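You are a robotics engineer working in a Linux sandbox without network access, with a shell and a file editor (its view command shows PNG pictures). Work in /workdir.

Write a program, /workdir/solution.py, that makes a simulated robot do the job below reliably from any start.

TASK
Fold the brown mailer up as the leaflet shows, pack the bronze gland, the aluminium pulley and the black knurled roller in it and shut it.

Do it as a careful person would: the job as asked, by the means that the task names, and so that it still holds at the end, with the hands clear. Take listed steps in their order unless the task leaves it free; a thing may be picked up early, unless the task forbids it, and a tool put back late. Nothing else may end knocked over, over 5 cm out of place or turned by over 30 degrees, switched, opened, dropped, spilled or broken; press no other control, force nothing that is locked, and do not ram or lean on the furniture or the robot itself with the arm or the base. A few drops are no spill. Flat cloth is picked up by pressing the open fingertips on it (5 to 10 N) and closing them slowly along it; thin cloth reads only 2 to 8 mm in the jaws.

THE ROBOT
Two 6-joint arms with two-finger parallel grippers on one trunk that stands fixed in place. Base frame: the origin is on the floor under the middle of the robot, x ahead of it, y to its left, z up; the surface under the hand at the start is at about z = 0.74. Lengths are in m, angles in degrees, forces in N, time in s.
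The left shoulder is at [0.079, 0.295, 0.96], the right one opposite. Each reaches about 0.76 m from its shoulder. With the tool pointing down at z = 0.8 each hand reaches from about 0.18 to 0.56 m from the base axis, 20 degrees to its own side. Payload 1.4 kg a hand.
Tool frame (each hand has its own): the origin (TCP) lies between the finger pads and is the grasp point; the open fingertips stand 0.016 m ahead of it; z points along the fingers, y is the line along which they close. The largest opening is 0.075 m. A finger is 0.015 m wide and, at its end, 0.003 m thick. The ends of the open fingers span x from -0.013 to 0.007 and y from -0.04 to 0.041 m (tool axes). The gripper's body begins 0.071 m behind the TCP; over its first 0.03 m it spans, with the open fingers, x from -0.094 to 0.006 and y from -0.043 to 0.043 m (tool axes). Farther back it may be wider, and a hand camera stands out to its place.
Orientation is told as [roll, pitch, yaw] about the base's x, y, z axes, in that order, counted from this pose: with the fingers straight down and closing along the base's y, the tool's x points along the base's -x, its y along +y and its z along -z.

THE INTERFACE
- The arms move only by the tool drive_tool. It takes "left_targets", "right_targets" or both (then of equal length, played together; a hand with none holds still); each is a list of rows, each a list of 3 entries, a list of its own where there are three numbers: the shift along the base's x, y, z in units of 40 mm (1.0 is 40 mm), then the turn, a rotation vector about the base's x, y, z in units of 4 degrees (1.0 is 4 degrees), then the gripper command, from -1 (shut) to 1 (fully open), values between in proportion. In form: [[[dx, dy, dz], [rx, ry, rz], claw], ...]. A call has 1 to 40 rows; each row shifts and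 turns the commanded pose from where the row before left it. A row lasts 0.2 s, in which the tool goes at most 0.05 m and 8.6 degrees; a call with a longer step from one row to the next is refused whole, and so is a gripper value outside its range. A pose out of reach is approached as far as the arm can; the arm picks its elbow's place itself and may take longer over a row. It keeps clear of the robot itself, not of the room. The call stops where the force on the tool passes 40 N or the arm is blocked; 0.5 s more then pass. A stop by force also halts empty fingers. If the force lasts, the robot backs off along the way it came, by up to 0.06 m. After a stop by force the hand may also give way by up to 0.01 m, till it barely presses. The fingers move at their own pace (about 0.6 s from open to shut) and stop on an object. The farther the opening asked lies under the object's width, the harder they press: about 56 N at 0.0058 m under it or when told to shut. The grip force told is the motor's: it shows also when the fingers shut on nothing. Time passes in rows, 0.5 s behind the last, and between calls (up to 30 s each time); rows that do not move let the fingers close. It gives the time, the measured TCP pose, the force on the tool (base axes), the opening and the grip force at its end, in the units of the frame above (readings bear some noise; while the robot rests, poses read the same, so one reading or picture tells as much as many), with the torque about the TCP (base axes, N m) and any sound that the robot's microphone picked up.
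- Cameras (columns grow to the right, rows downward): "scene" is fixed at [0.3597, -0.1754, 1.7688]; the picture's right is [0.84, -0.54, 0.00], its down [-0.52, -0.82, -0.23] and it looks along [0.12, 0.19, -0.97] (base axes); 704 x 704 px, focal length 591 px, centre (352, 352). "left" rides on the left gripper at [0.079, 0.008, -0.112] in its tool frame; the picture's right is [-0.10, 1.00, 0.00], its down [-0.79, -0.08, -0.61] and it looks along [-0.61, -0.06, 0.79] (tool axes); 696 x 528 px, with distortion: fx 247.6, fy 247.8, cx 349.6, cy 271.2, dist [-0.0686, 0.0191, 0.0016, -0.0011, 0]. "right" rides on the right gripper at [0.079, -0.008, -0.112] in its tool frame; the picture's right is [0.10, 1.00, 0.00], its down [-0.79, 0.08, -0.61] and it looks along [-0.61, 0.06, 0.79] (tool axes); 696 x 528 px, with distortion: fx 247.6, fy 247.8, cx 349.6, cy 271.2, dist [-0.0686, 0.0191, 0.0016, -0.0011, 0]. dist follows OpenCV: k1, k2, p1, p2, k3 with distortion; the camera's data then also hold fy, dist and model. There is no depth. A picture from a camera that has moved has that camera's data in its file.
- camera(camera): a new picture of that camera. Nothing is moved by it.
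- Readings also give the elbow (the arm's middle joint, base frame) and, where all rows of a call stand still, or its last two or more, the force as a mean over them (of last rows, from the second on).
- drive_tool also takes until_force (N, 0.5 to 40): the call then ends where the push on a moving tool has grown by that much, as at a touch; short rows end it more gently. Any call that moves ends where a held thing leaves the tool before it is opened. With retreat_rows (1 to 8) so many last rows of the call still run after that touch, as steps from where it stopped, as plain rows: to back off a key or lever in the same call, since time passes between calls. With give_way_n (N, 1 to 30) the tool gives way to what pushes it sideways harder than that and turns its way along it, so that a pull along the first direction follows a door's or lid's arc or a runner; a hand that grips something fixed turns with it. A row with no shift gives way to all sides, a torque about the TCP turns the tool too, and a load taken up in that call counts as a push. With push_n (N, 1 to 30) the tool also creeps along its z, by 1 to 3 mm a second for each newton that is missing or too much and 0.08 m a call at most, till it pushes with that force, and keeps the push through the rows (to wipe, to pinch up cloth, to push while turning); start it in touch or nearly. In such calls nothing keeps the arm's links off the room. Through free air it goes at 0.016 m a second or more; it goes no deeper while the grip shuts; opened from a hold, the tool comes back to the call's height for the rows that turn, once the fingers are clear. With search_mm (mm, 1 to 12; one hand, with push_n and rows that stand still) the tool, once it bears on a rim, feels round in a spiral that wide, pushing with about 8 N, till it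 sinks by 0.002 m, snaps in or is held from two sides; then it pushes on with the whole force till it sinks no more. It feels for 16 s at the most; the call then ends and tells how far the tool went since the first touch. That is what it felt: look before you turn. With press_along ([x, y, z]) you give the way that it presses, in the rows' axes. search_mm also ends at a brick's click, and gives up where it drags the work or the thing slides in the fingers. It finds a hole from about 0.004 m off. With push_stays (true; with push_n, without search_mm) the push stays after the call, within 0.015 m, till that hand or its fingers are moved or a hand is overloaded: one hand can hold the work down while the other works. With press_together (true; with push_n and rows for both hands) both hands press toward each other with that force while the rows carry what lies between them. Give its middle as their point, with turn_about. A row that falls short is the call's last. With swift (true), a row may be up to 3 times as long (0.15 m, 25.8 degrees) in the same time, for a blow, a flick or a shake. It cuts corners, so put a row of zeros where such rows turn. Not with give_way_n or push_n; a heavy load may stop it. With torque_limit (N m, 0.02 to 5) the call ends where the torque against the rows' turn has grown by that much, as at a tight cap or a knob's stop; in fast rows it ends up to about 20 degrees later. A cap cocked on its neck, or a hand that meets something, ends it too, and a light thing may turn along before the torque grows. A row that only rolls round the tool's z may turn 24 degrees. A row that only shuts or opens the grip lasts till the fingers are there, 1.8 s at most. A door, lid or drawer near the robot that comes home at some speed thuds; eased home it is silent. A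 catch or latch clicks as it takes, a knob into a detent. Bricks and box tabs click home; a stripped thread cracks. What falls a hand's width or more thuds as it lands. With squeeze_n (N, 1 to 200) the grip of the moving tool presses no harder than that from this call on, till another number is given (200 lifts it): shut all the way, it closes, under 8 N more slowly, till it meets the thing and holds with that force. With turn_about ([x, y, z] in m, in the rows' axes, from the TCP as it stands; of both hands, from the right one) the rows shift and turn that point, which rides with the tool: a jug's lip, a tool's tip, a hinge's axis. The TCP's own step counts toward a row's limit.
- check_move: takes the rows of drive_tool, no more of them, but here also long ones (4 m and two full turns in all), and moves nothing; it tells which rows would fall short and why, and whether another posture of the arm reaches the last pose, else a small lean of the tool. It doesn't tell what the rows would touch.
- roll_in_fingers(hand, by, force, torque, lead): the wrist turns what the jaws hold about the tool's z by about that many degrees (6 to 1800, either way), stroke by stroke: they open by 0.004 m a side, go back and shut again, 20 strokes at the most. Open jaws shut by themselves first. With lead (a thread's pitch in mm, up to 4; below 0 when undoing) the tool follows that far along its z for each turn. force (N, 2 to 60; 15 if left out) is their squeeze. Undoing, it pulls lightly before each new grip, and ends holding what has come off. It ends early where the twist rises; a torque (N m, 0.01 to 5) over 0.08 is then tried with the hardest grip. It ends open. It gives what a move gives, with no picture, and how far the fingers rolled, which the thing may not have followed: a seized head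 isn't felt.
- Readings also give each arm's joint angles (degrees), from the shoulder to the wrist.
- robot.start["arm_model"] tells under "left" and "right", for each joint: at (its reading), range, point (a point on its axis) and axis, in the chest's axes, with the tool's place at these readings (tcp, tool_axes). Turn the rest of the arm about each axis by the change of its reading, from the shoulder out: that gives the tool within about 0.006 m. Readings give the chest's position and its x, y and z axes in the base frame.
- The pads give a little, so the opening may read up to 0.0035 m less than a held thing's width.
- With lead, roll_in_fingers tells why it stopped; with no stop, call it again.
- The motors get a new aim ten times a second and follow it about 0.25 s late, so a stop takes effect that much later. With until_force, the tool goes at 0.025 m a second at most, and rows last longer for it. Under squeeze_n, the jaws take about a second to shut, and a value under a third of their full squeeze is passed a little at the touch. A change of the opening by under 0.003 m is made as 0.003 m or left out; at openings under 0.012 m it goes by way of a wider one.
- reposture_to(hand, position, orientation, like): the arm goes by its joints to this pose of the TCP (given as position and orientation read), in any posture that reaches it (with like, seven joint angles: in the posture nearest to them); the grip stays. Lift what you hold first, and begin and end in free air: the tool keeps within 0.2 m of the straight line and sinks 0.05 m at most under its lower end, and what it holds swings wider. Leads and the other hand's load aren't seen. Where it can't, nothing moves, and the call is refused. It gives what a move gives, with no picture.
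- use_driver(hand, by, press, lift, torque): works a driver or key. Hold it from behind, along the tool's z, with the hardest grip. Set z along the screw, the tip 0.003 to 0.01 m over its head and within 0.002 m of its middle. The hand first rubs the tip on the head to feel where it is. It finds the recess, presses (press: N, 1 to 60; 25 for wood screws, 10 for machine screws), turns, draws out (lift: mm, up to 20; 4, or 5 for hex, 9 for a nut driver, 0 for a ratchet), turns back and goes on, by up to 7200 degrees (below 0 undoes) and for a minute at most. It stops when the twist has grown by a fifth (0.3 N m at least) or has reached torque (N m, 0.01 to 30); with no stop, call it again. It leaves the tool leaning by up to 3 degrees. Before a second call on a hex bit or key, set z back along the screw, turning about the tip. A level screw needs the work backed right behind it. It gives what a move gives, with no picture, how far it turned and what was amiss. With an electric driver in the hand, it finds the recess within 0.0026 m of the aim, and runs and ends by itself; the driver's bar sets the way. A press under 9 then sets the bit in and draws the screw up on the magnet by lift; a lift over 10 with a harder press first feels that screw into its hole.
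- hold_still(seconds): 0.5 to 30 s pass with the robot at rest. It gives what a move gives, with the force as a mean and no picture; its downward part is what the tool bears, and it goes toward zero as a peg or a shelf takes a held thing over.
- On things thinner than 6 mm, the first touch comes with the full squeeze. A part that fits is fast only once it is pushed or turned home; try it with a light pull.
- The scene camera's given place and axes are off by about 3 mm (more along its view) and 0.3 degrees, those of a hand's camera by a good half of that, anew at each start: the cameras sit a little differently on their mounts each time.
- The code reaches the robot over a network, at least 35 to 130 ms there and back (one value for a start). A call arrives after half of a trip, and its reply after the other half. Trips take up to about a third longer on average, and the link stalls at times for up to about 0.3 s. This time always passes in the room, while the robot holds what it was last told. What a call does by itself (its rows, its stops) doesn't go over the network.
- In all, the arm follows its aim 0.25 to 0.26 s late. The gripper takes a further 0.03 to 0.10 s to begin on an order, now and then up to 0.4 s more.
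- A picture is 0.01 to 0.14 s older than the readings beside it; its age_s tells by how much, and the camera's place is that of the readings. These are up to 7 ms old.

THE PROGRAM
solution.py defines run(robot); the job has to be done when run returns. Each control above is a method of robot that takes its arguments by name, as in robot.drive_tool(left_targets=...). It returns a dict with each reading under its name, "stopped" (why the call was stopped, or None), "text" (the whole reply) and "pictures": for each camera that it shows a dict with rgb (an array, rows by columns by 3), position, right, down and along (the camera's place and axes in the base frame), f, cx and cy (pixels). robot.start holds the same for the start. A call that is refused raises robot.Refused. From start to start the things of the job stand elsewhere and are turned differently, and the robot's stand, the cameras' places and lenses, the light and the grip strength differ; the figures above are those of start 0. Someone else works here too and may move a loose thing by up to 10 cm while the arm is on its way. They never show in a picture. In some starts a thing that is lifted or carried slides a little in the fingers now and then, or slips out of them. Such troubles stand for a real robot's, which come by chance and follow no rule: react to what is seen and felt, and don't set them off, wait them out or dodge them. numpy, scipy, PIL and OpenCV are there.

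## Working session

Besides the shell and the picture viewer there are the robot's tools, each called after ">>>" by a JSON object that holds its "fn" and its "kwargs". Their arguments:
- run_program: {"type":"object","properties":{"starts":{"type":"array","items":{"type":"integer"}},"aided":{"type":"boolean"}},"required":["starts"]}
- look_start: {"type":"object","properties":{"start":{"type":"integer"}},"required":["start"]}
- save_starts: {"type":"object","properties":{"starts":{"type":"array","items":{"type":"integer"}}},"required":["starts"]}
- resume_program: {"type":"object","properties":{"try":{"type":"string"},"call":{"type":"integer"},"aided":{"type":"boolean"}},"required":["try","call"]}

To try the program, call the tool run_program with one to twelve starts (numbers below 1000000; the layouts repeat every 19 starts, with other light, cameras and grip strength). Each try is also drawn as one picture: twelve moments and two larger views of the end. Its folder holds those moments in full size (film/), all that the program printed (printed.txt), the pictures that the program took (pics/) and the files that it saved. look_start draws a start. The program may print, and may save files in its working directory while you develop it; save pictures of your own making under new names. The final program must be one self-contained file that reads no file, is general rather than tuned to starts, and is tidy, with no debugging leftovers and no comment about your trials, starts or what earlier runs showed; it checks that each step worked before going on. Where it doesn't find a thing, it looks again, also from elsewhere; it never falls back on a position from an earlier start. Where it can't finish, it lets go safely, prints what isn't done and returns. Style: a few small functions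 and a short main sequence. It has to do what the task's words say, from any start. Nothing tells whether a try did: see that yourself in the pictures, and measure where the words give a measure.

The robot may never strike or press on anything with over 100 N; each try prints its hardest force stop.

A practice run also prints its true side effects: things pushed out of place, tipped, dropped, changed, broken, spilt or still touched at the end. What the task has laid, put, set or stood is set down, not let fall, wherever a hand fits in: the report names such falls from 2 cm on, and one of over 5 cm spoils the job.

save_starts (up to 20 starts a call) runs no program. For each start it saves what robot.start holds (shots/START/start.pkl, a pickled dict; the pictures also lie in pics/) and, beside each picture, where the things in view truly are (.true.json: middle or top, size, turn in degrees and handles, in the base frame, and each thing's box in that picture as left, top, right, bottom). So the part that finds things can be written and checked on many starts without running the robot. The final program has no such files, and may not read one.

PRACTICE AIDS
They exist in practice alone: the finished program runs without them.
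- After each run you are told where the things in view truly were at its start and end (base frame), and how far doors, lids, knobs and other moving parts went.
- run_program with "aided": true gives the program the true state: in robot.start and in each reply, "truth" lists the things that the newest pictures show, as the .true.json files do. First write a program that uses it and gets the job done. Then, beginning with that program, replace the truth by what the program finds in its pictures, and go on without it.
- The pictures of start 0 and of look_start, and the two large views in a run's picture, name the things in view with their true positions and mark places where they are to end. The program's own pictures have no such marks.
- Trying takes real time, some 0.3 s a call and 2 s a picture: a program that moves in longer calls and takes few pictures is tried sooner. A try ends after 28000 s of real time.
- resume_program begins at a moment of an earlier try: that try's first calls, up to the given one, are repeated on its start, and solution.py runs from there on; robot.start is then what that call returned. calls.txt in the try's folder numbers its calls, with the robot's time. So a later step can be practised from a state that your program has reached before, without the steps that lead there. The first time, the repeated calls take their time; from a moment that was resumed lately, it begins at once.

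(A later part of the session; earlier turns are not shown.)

View /workdir/v/m0.png

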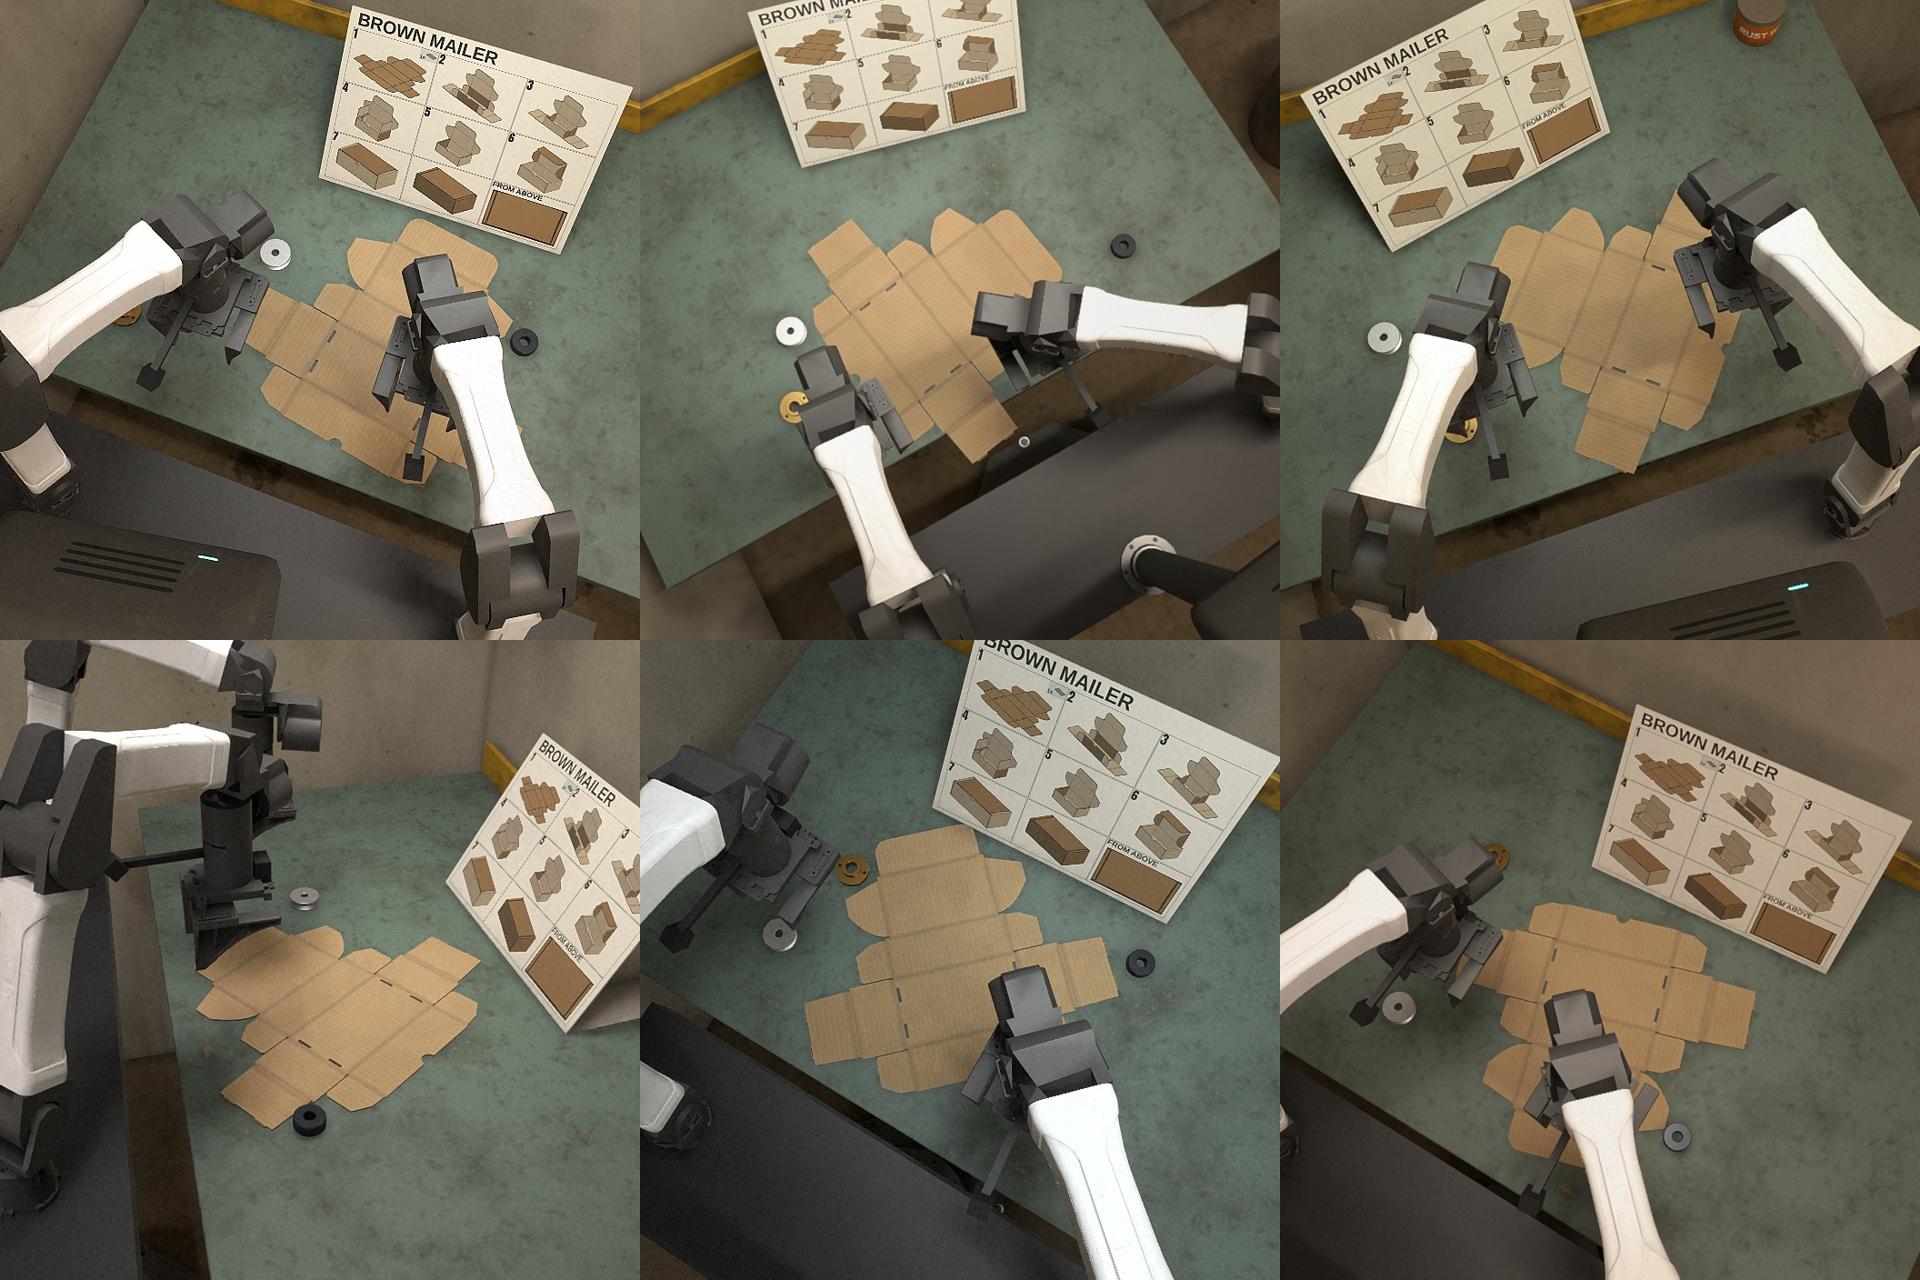

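View /workdir/v/leaf.png

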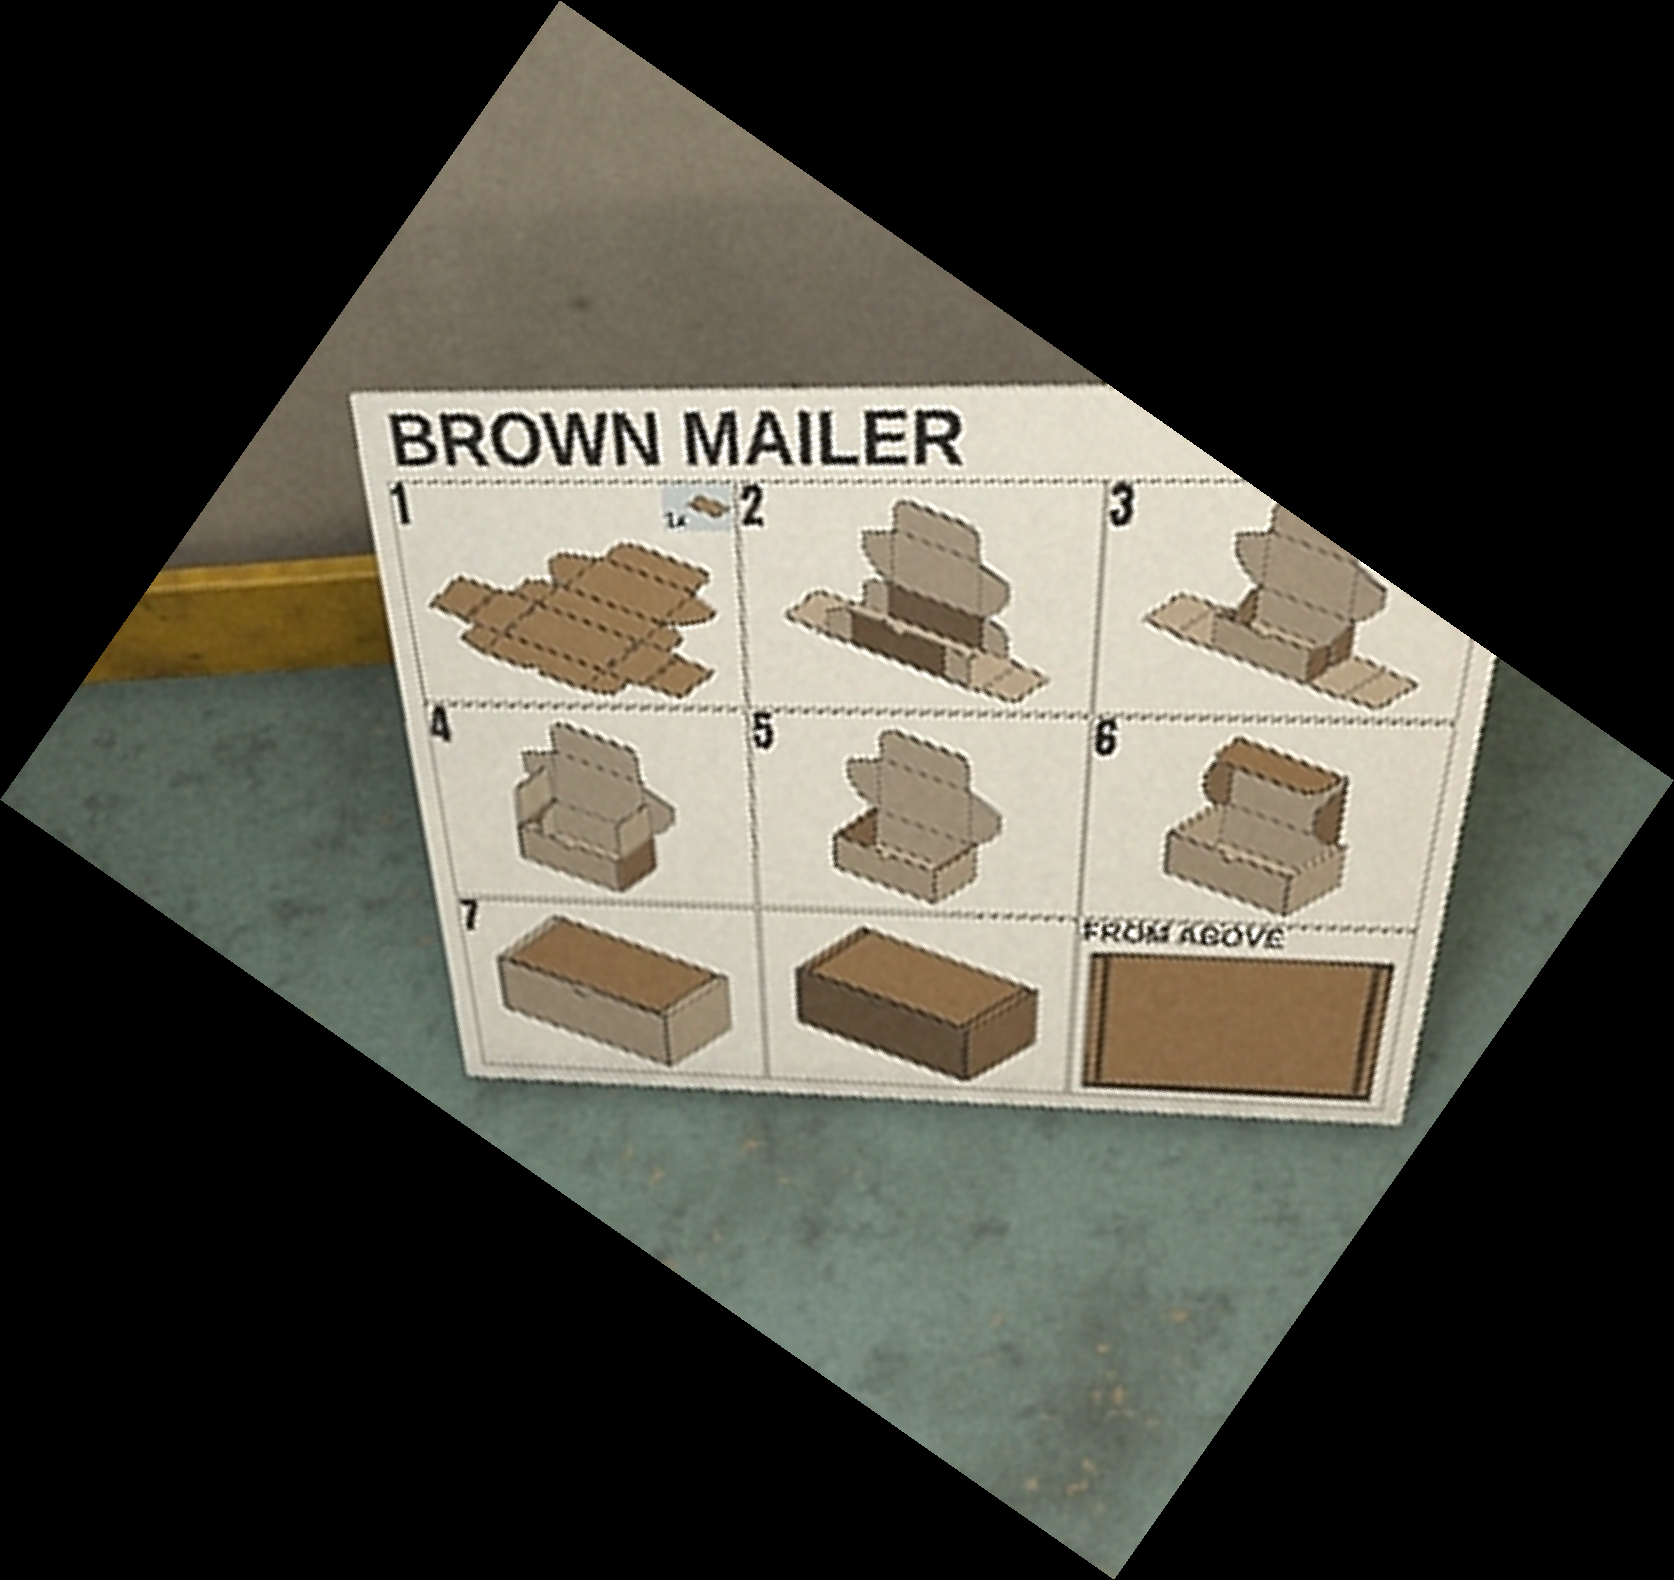

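View /workdir/v/m1.png

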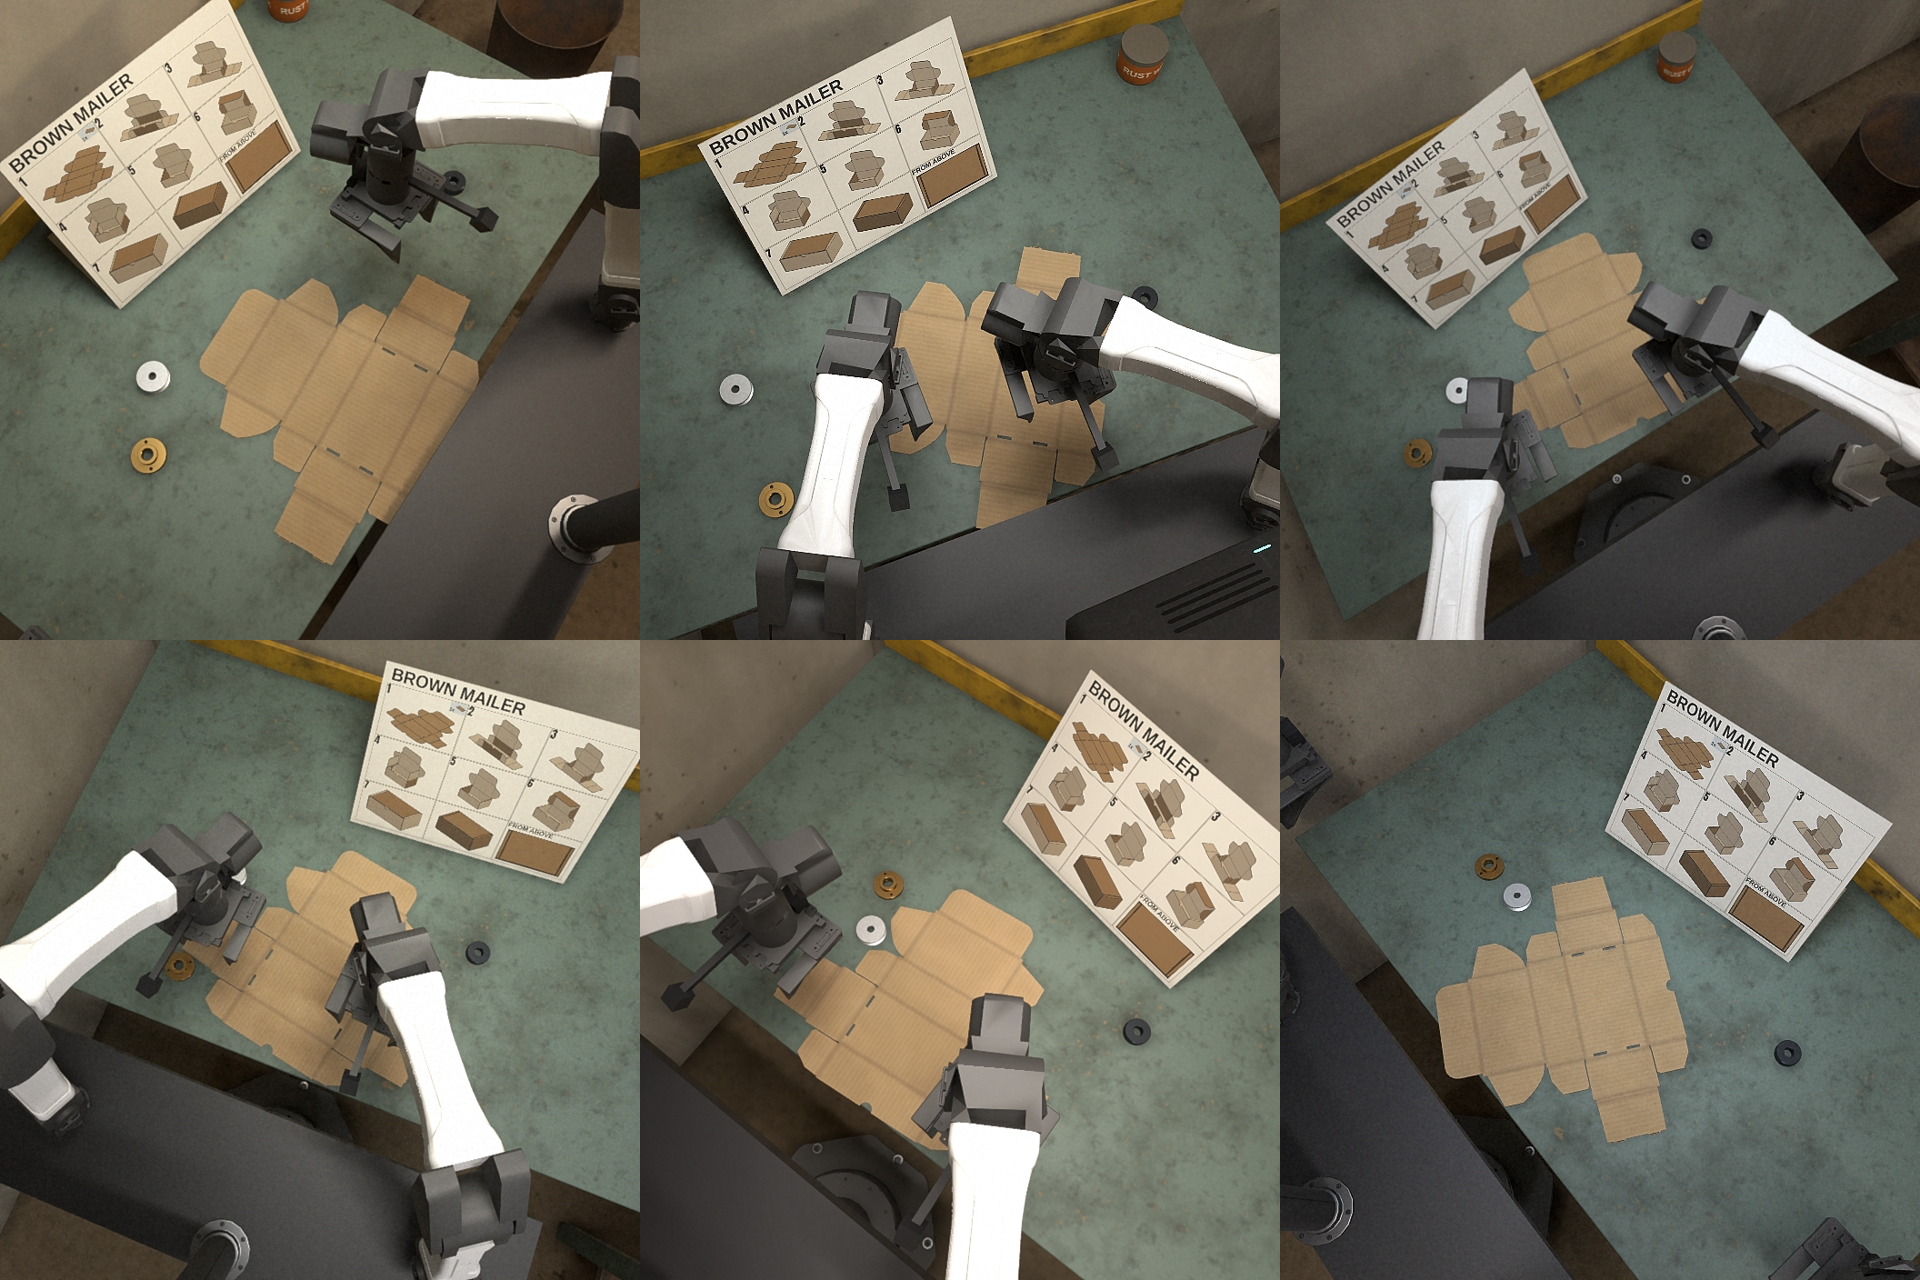

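View /workdir/v/m2.png

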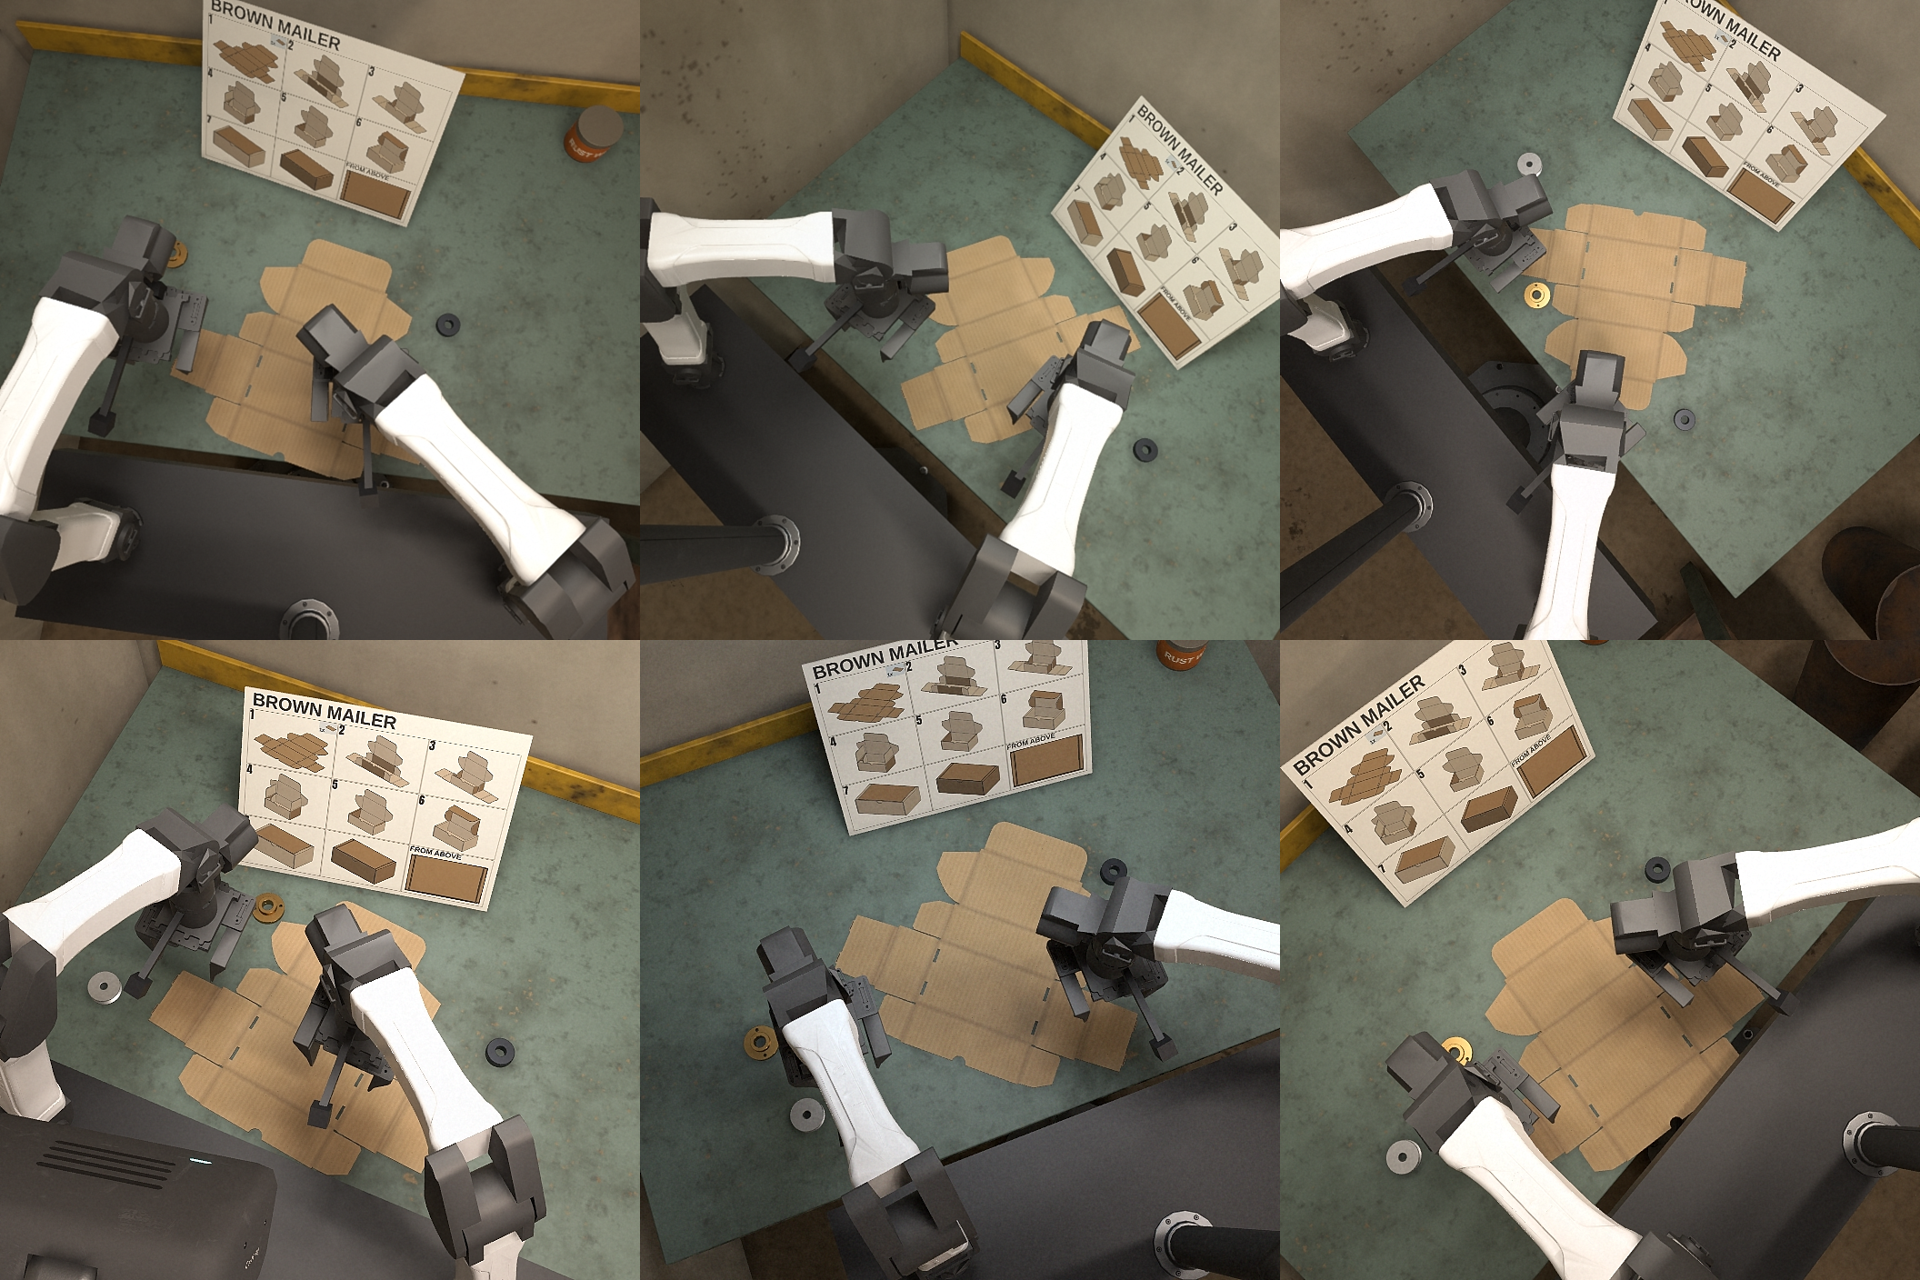

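```bash
cd /workdir; python3 -c "
import json, numpy as np, collections
A=collections.defaultdict(list)
for s in range(19):
    T={}
    for c in ['scene','left','right']:
        for t in json.load(open(f'shots/{s}/pics/000_{c}.true.json'))['things']: T[t['name']]=t
    m=T['brown mailer']; c=np.array(m['centre']); a=np.radians(m['yaw'])
    R=np.array([[np.cos(a),-np.sin(a),0],[np.sin(a),np.cos(a),0],[0,0,1]])
    for n,t in T.items():
        if 'pivot' in t:
            A[n].append(np.r_[(np.array(t['centre'])-c)@R,(np.array(t['pivot'])-c)@R,np.array(t['axis'])@R,(np.array(t.get('handles',[c])[0])-c)@R,t['shut_open'],t['now']])
    print(s,[n for n in T if 'mailer' not in n])
np.set_printoptions(precision=4,suppress=True,linewidth=200)
for n,v in A.items(): print(n,len(v),np.mean(v,0))
"
```

```text
0 ['bronze gland', 'aluminium pulley', 'black knurled roller']
1 ['bronze gland', 'aluminium pulley', 'black knurled roller']
2 ['bronze gland', 'aluminium pulley', 'black knurled roller']
3 ['bronze gland', 'aluminium pulley', 'black knurled roller']
4 ['bronze gland', 'aluminium pulley', 'black knurled roller']
5 ['bronze gland', 'aluminium pulley', 'black knurled roller']
6 ['bronze gland', 'aluminium pulley', 'black knurled roller']
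7 ['bronze gland', 'aluminium pulley', 'black knurled roller']
8 ['bronze gland', 'aluminium pulley', 'black knurled roller']
9 ['bronze gland', 'aluminium pulley', 'black knurled roller']
10 ['bronze gland', 'aluminium pulley', 'black knurled roller']
11 ['bronze gland', 'aluminium pulley', 'black knurled roller']
12 ['bronze gland', 'aluminium pulley', 'black knurled roller']
13 ['bronze gland', 'aluminium pulley', 'black knurled roller']
14 ['bronze gland', 'aluminium pulley', 'black knurled roller']
15 ['bronze gland', 'aluminium pulley', 'black knurled roller']
16 ['bronze gland', 'aluminium pulley', 'black knurled roller']
17 ['bronze gland', 'aluminium pulley', 'black knurled roller']
18 ['bronze gland', 'aluminium pulley', 'black knurled roller']
brown mailer right front ear 17 [ 0.1188 -0.0857  0.      0.0951 -0.0878  0.      0.001  -1.0022  0.      0.1372 -0.0817  0.     90.      0.      0.    ]
brown mailer left wall top 15 [-0.1677 -0.0001  0.     -0.1642 -0.0001  0.     -0.002   1.002   0.      0.      0.      0.     90.      0.      0.    ]
brown mailer left inner wall 14 [-0.2034 -0.0002  0.     -0.1709 -0.      0.     -0.0016  1.0021  0.     -0.2284 -0.0001  0.     90.      0.      0.    ]
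brown mailer left outer wall 15 [-0.1315 -0.0002  0.     -0.0983  0.      0.     -0.002   1.002   0.      0.      0.      0.     90.      0.      0.    ]
brown mailer front wall 15 [ 0.0002 -0.0868  0.      0.0002 -0.0541  0.     -1.0023 -0.0009  0.      0.      0.      0.     90.      0.      0.    ]
brown mailer left front ear 16 [-0.1187 -0.0858  0.     -0.0948 -0.0878  0.     -0.0021  1.002   0.     -0.1366 -0.0819  0.     90.      0.      0.    ]
brown mailer left back ear 13 [-0.1187  0.0857  0.     -0.0947  0.0878  0.      0.      1.0018  0.     -0.1366  0.082   0.     90.      0.      0.    ]
brown mailer right outer wall 16 [ 0.1314 -0.      0.      0.0985  0.0002  0.      0.0009 -1.0021  0.      0.      0.      0.     90.      0.      0.    ]
brown mailer right wall top 14 [ 0.168  -0.0002  0.      0.1643  0.      0.      0.0002 -1.002   0.      0.      0.      0.     90.      0.      0.    ]
brown mailer right inner wall 13 [ 0.2037  0.      0.      0.1711  0.0001  0.      0.0007 -1.002   0.      0.2286  0.      0.     90.      0.      0.    ]
brown mailer left lid wing 8 [-0.1111  0.1726  0.     -0.0868  0.1709  0.      0.0002  1.0016  0.     -0.1357  0.1827  0.     90.      0.      0.    ]
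brown mailer right back ear 12 [ 0.119   0.0857  0.      0.095   0.0877  0.      0.0013 -1.0015  0.      0.137   0.0818  0.     90.      0.      0.    ]
brown mailer back wall 14 [ 0.0001  0.0872  0.      0.0001  0.0539  0.      1.0023  0.0006  0.      0.      0.      0.     90.      0.      0.    ]
brown mailer right lid wing 7 [ 0.1114  0.1724  0.      0.0872  0.1707  0.      0.0016 -1.0012  0.      0.136   0.1827  0.     90.      0.      0.    ]
brown mailer lid 8 [ 0.0001  0.1726  0.      0.      0.1199  0.      1.002   0.0006  0.      0.      0.      0.     90.      0.      0.    ]
brown mailer tuck flap 6 [ 0.0004  0.2542  0.      0.0004  0.2245  0.      1.0017 -0.0011  0.      0.0006  0.2757  0.     90.      0.      0.    ]
```

```bash
cd /workdir; cat > rect.py <<'E'
import json,pickle,numpy as np,cv2
def truth(s):
    T={}
    for c in ['scene','left','right']:
        for t in json.load(open(f'shots/{s}/pics/000_{c}.true.json'))['things']: T[t['name']]=t
    return T
def proj(c,P):
    d=P-c['position']; z=d@c['along']; x=d@c['right']/z; y=d@c['down']/z
    if 'dist' in c:
        k1,k2,p1,p2,k3=c['dist']; r=x*x+y*y; g=1+k1*r+k2*r*r+k3*r**3
        x,y=x*g+2*p1*x*y+p2*(r+2*x*x), y*g+p1*(r+2*y*y)+2*p2*x*y
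    return np.stack([c['cx']+c['f']*x,c['cy']+c.get('fy',c['f'])*y],-1)
if __name__=='__main__':
  out=[]
  for s in [7,12]:
    S=pickle.load(open(f'shots/{s}/start.pkl','rb')); m=truth(s)['brown mailer']; a=np.radians(m['yaw'])
    R=np.array([[np.cos(a),-np.sin(a),0],[np.sin(a),np.cos(a),0],[0,0,1]])
    X,Y=np.meshgrid(np.arange(-0.26,0.26,1/3000),np.arange(0.30,-0.14,-1/3000))
    P=np.stack([X,Y,0*X+0.002],-1)@R.T+m['centre']
    c=S['pictures']['scene']; uv=proj(c,P).astype(np.float32)
    im=cv2.remap(c['rgb'],uv[...,0]-.5,uv[...,1]-.5,cv2.INTER_CUBIC)
    for x in np.arange(-0.26,0.26,0.02):
        for y in np.arange(-0.14,0.30,0.02):
            cv2.circle(im,(int(round((x+.26)*3000)),int(round((0.30-y)*3000))),2,(255,0,0),-1)
    for x in np.arange(-0.24,0.26,0.04): cv2.putText(im,'%d'%round(x*1000),(int((x+.26)*3000)-15,20),0,.5,(255,255,255),1)
    for y in np.arange(-0.12,0.30,0.04): cv2.putText(im,'%d'%round(y*1000),(2,int((.3-y)*3000)+5),0,.5,(255,255,255),1)
    cv2.imwrite(f'v/rect{s}.png',im[...,::-1])
E
python3 rect.py; python3 -c "
import pickle
for s in range(19):
    S=pickle.load(open(f'/workdir/shots/{s}/start.pkl','rb')); c=S['pictures']['scene']
    print(s,c['position'],c['along'],c['f'],c['rgb'].shape,S['left_position'],S['right_position'],S['chest position'],S['pictures']['left']['f'])
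"
```

```text
0 [ 0.3597 -0.1754  1.7688] [ 0.1234  0.1948 -0.9731] 590.9 (704, 704, 3) [0.3291, 0.2171, 0.9835] [0.3212, -0.0918, 0.9533] [-0.0001, -0.0, 0.96] 247.6
1 [ 0.0215 -0.1084  2.0685] [ 0.32    0.1219 -0.9395] 967.1 (704, 704, 3) [0.292, 0.1621, 0.9889] [0.3071, -0.1288, 0.9904] [-0.0, -0.0, 0.9599] 247.6
2 [0.1888 0.198  2.143 ] [ 0.1827 -0.1016 -0.9779] 906.5 (704, 704, 3) [0.2773, 0.2814, 0.9729] [0.2727, -0.0029, 0.9521] [0.0002, 0.0, 0.9601] 247.6
3 [0.0496 0.067  2.0661] [ 0.3039 -0.1043 -0.947 ] 967.1 (704, 704, 3) [0.3168, 0.1072, 0.9522] [0.3244, -0.2243, 0.9999] [-0.0001, -0.0, 0.9599] 247.6
4 [ 0.2203 -0.9168  1.5838] [ 0.1842  0.7746 -0.6051] 967.1 (704, 704, 3) [0.3404, 0.1994, 0.9517] [0.2702, -0.0365, 0.9527] [-0.0, 0.0001, 0.9599] 247.6
5 [ 0.2361 -0.006   1.7207] [ 0.2148  0.1265 -0.9684] 711.3 (704, 704, 3) [0.3397, 0.3337, 0.9517] [0.2681, -0.0484, 0.9529] [-0.0, -0.0001, 0.9602] 247.6
6 [ 0.1607 -0.1629  2.0841] [ 0.2841  0.1686 -0.9439] 967.1 (704, 704, 3) [0.3385, 0.2027, 0.9856] [0.2653, -0.0617, 1.0104] [-0.0, -0.0, 0.9602] 247.6
7 [0.1827 0.2553 1.8364] [ 0.2035 -0.2918 -0.9346] 794.0 (704, 704, 3) [0.3316, 0.518, 0.9505] [0.3472, -0.1867, 0.9516] [0.0003, 0.0001, 0.96] 247.6
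8 [0.0475 0.1563 2.0983] [ 0.3138 -0.1108 -0.943 ] 967.1 (704, 704, 3) [0.2902, 0.1651, 0.9843] [0.2616, -0.0682, 1.0043] [-0.0001, -0.0001, 0.96] 247.6
9 [0.2868 0.0207 1.7737] [ 0.2257 -0.1335 -0.965 ] 584.8 (704, 704, 3) [0.3073, 0.1325, 0.9523] [0.294, -0.1578, 0.9976] [-0.0001, 0.0, 0.96] 247.6
10 [ 0.2231 -0.0589  1.8013] [ 0.2042  0.0795 -0.9757] 647.0 (704, 704, 3) [0.353, 0.177, 0.9512] [0.3242, -0.0764, 0.9518] [-0.0001, -0.0002, 0.96] 247.6
11 [ 0.3004 -0.1347  1.7095] [ 0.2607  0.1922 -0.9461] 661.4 (704, 704, 3) [0.3389, 0.2016, 0.9529] [0.3081, -0.1278, 0.9935] [0.0002, -0.0, 0.9599] 247.6
12 [ 0.225  -0.2627  1.8484] [ 0.2404  0.2874 -0.9272] 742.6 (704, 704, 3) [0.239, 0.4874, 1.0028] [0.352, -0.4858, 0.9512] [-0.0, 0.0001, 0.9599] 247.6
13 [0.2443 0.0185 1.7409] [ 0.1893  0.0223 -0.9817] 607.3 (704, 704, 3) [0.305, 0.2509, 0.9755] [0.2709, -0.0362, 0.9511] [-0.0, -0.0001, 0.96] 247.6
14 [ 0.1665 -0.2036  1.7835] [ 0.2655  0.2443 -0.9326] 604.5 (704, 704, 3) [0.2605, 0.0774, 0.998] [0.3389, -0.201, 0.9523] [0.0001, 0.0001, 0.9598] 247.6
15 [ 0.3759 -0.025   1.8117] [ 0.0512  0.0604 -0.9969] 578.4 (704, 704, 3) [0.3302, 0.2176, 0.952] [0.262, -0.0771, 1.0007] [0.0, 0.0001, 0.9602] 247.6
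16 [-0.0229 -0.1268  2.0185] [ 0.3679  0.1525 -0.9173] 967.1 (704, 704, 3) [0.3326, 0.2131, 0.9508] [0.2703, -0.0336, 0.972] [0.0, 0.0, 0.9601] 247.6
17 [0.1011 0.2669 2.0824] [ 0.2586 -0.0974 -0.9611] 967.1 (704, 704, 3) [0.3099, 0.3402, 0.9738] [0.2723, -0.0116, 0.9525] [-0.0, 0.0001, 0.9601] 247.6
18 [0.2702 0.2166 1.8267] [ 0.1401 -0.1599 -0.9771] 744.2 (704, 704, 3) [0.3105, 0.3063, 0.9514] [0.2724, 0.0004, 0.9513] [0.0001, -0.0001, 0.9601] 247.6
```

View /workdir/v/rect7.png

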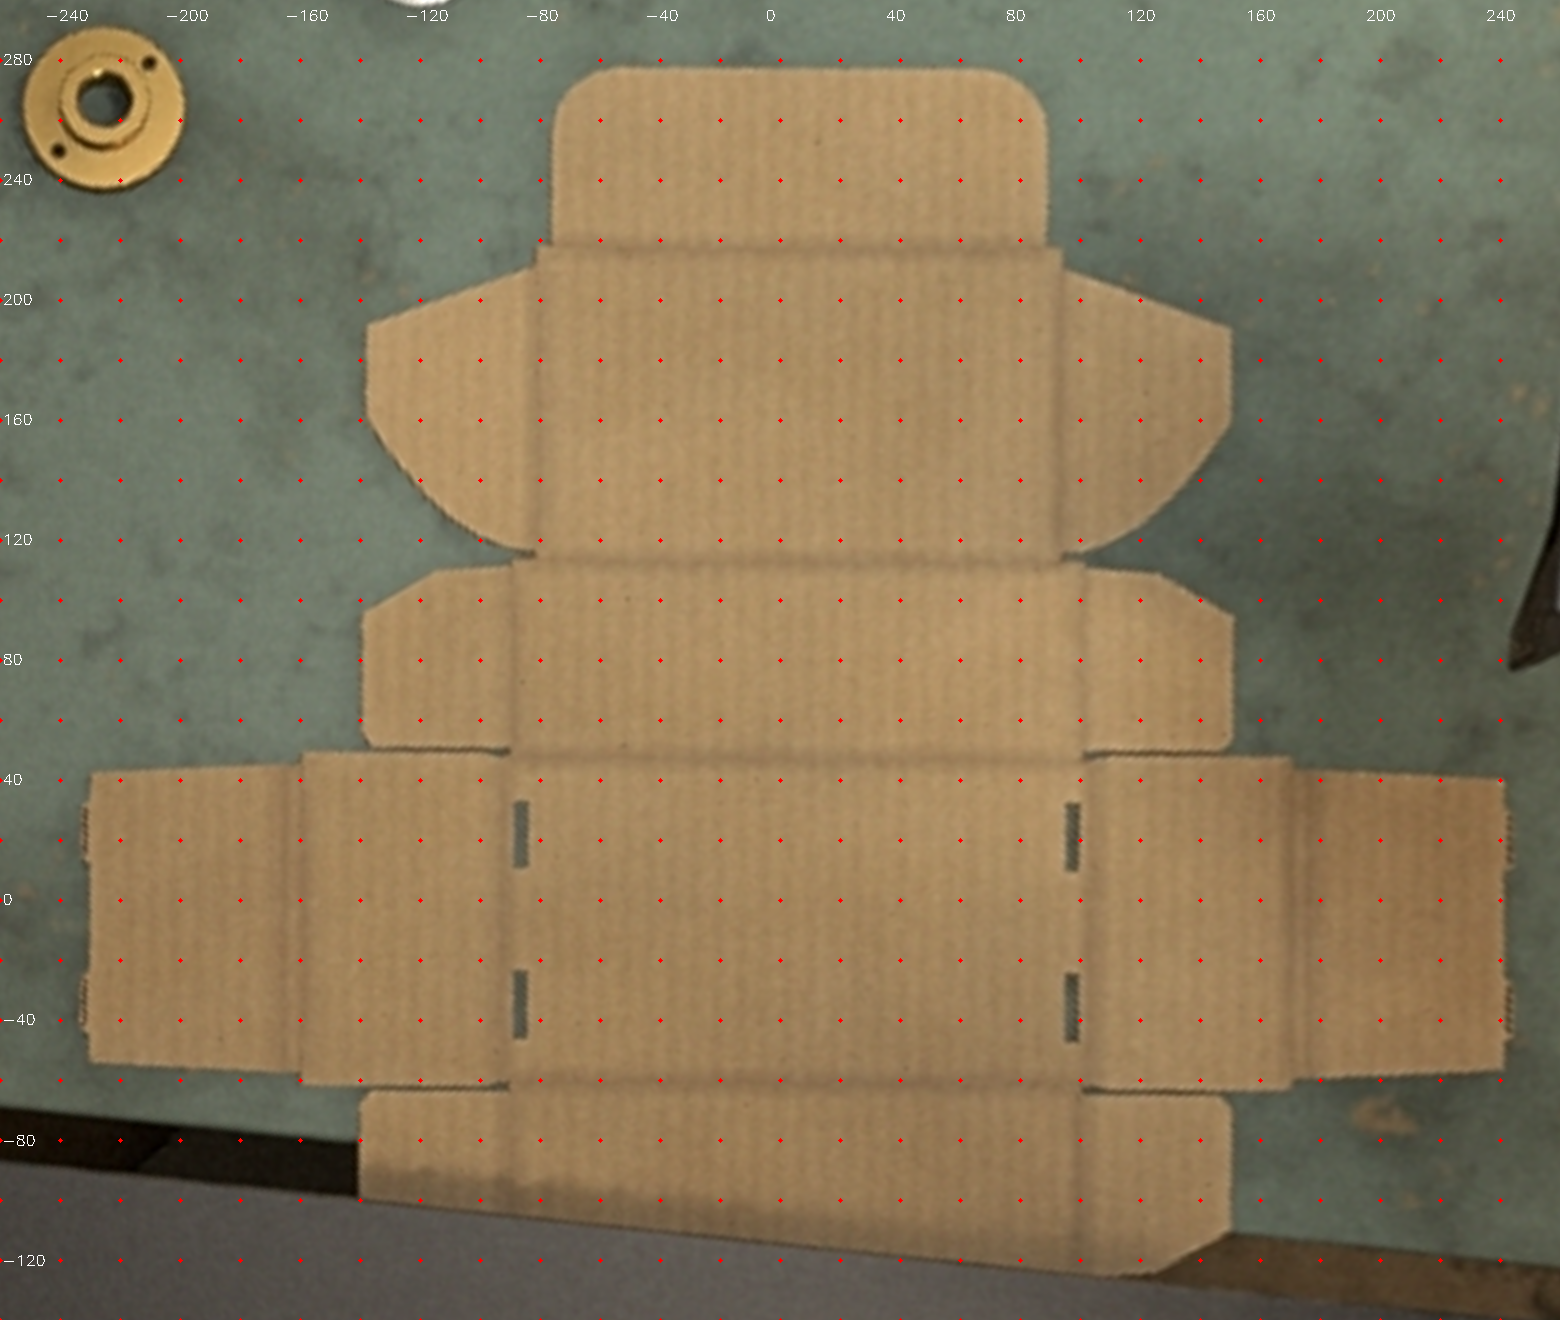

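```bash
cd /workdir; cat > solution.py <<'E'
import numpy as np, time
from scipy.spatial.transform import Rotation as Rot
R0=np.diag([-1.,1,-1])
def ori(rpy): return Rot.from_euler('xyz',rpy,degrees=True).as_matrix()@R0
def run(robot):
    cmd={h:(np.array(robot.start[h+'_position']),ori(robot.start[h+'_orientation'])) for h in('left','right')}
    def go(**kw):
        n=1; D={}
        for h,(p,R,g) in kw.items():
            dp=np.array(p)-cmd[h][0]; dr=Rot.from_matrix(R@cmd[h][1].T).as_rotvec(degrees=True)
            n=max(n,int(np.ceil(np.linalg.norm(dp)/0.04)),int(np.ceil(np.linalg.norm(dr)/8))); D[h]=dp,dr,g
            cmd[h]=np.array(p),R
        t=time.time()
        r=robot.drive_tool(**{h+'_targets':[[list(dp/n/0.04),list(dr/n/4),g]]*n for h,(dp,dr,g) in D.items()})
        print('CMD',{h:(np.round(cmd[h][0],4),np.round(Rot.from_matrix(cmd[h][1]@R0).as_euler('xyz',degrees=True),1)) for h in kw}, 'real',time.time()-t)
        print(r['text'],list(r['pictures']))
        return r
    r=go(left=([0.33,0.2,0.9],ori([0,0,0]),1),right=([0.33,-0.2,0.9],ori([0,0,0]),1))
    print([k for k in r])
    r=go(left=([0.33,0.2,0.9],ori([0,0,0]),1),right=([0.33,-0.2,0.9],ori([0,0,0]),1))
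    r=go(left=([0.33,0.2,0.9],ori([0,0,0]),1),right=([0.33,-0.2,0.9],ori([0,0,0]),1))
    for o in ([0,0,0],[0,0,-45],[0,0,-90],[0,0,-135]):
        r=go(left=([0.33,0.10,0.86],ori(o),1),right=([0.33,-0.06,0.86],ori([0,-45,90]),1))
        t=time.time(); r=robot.camera(camera='right'); print('cam',time.time()-t, r['text'])
    r=go(left=([0.33,0.10,0.86],ori([0,0,-90]),-1))
    robot.camera(camera='right')
    robot.camera(camera='left')
    robot.camera(camera='scene')
    print(robot.check_move(left_targets=[[[10,0,0],[0,0,0],1]])['text'])
E
```

```text
(no output)
```

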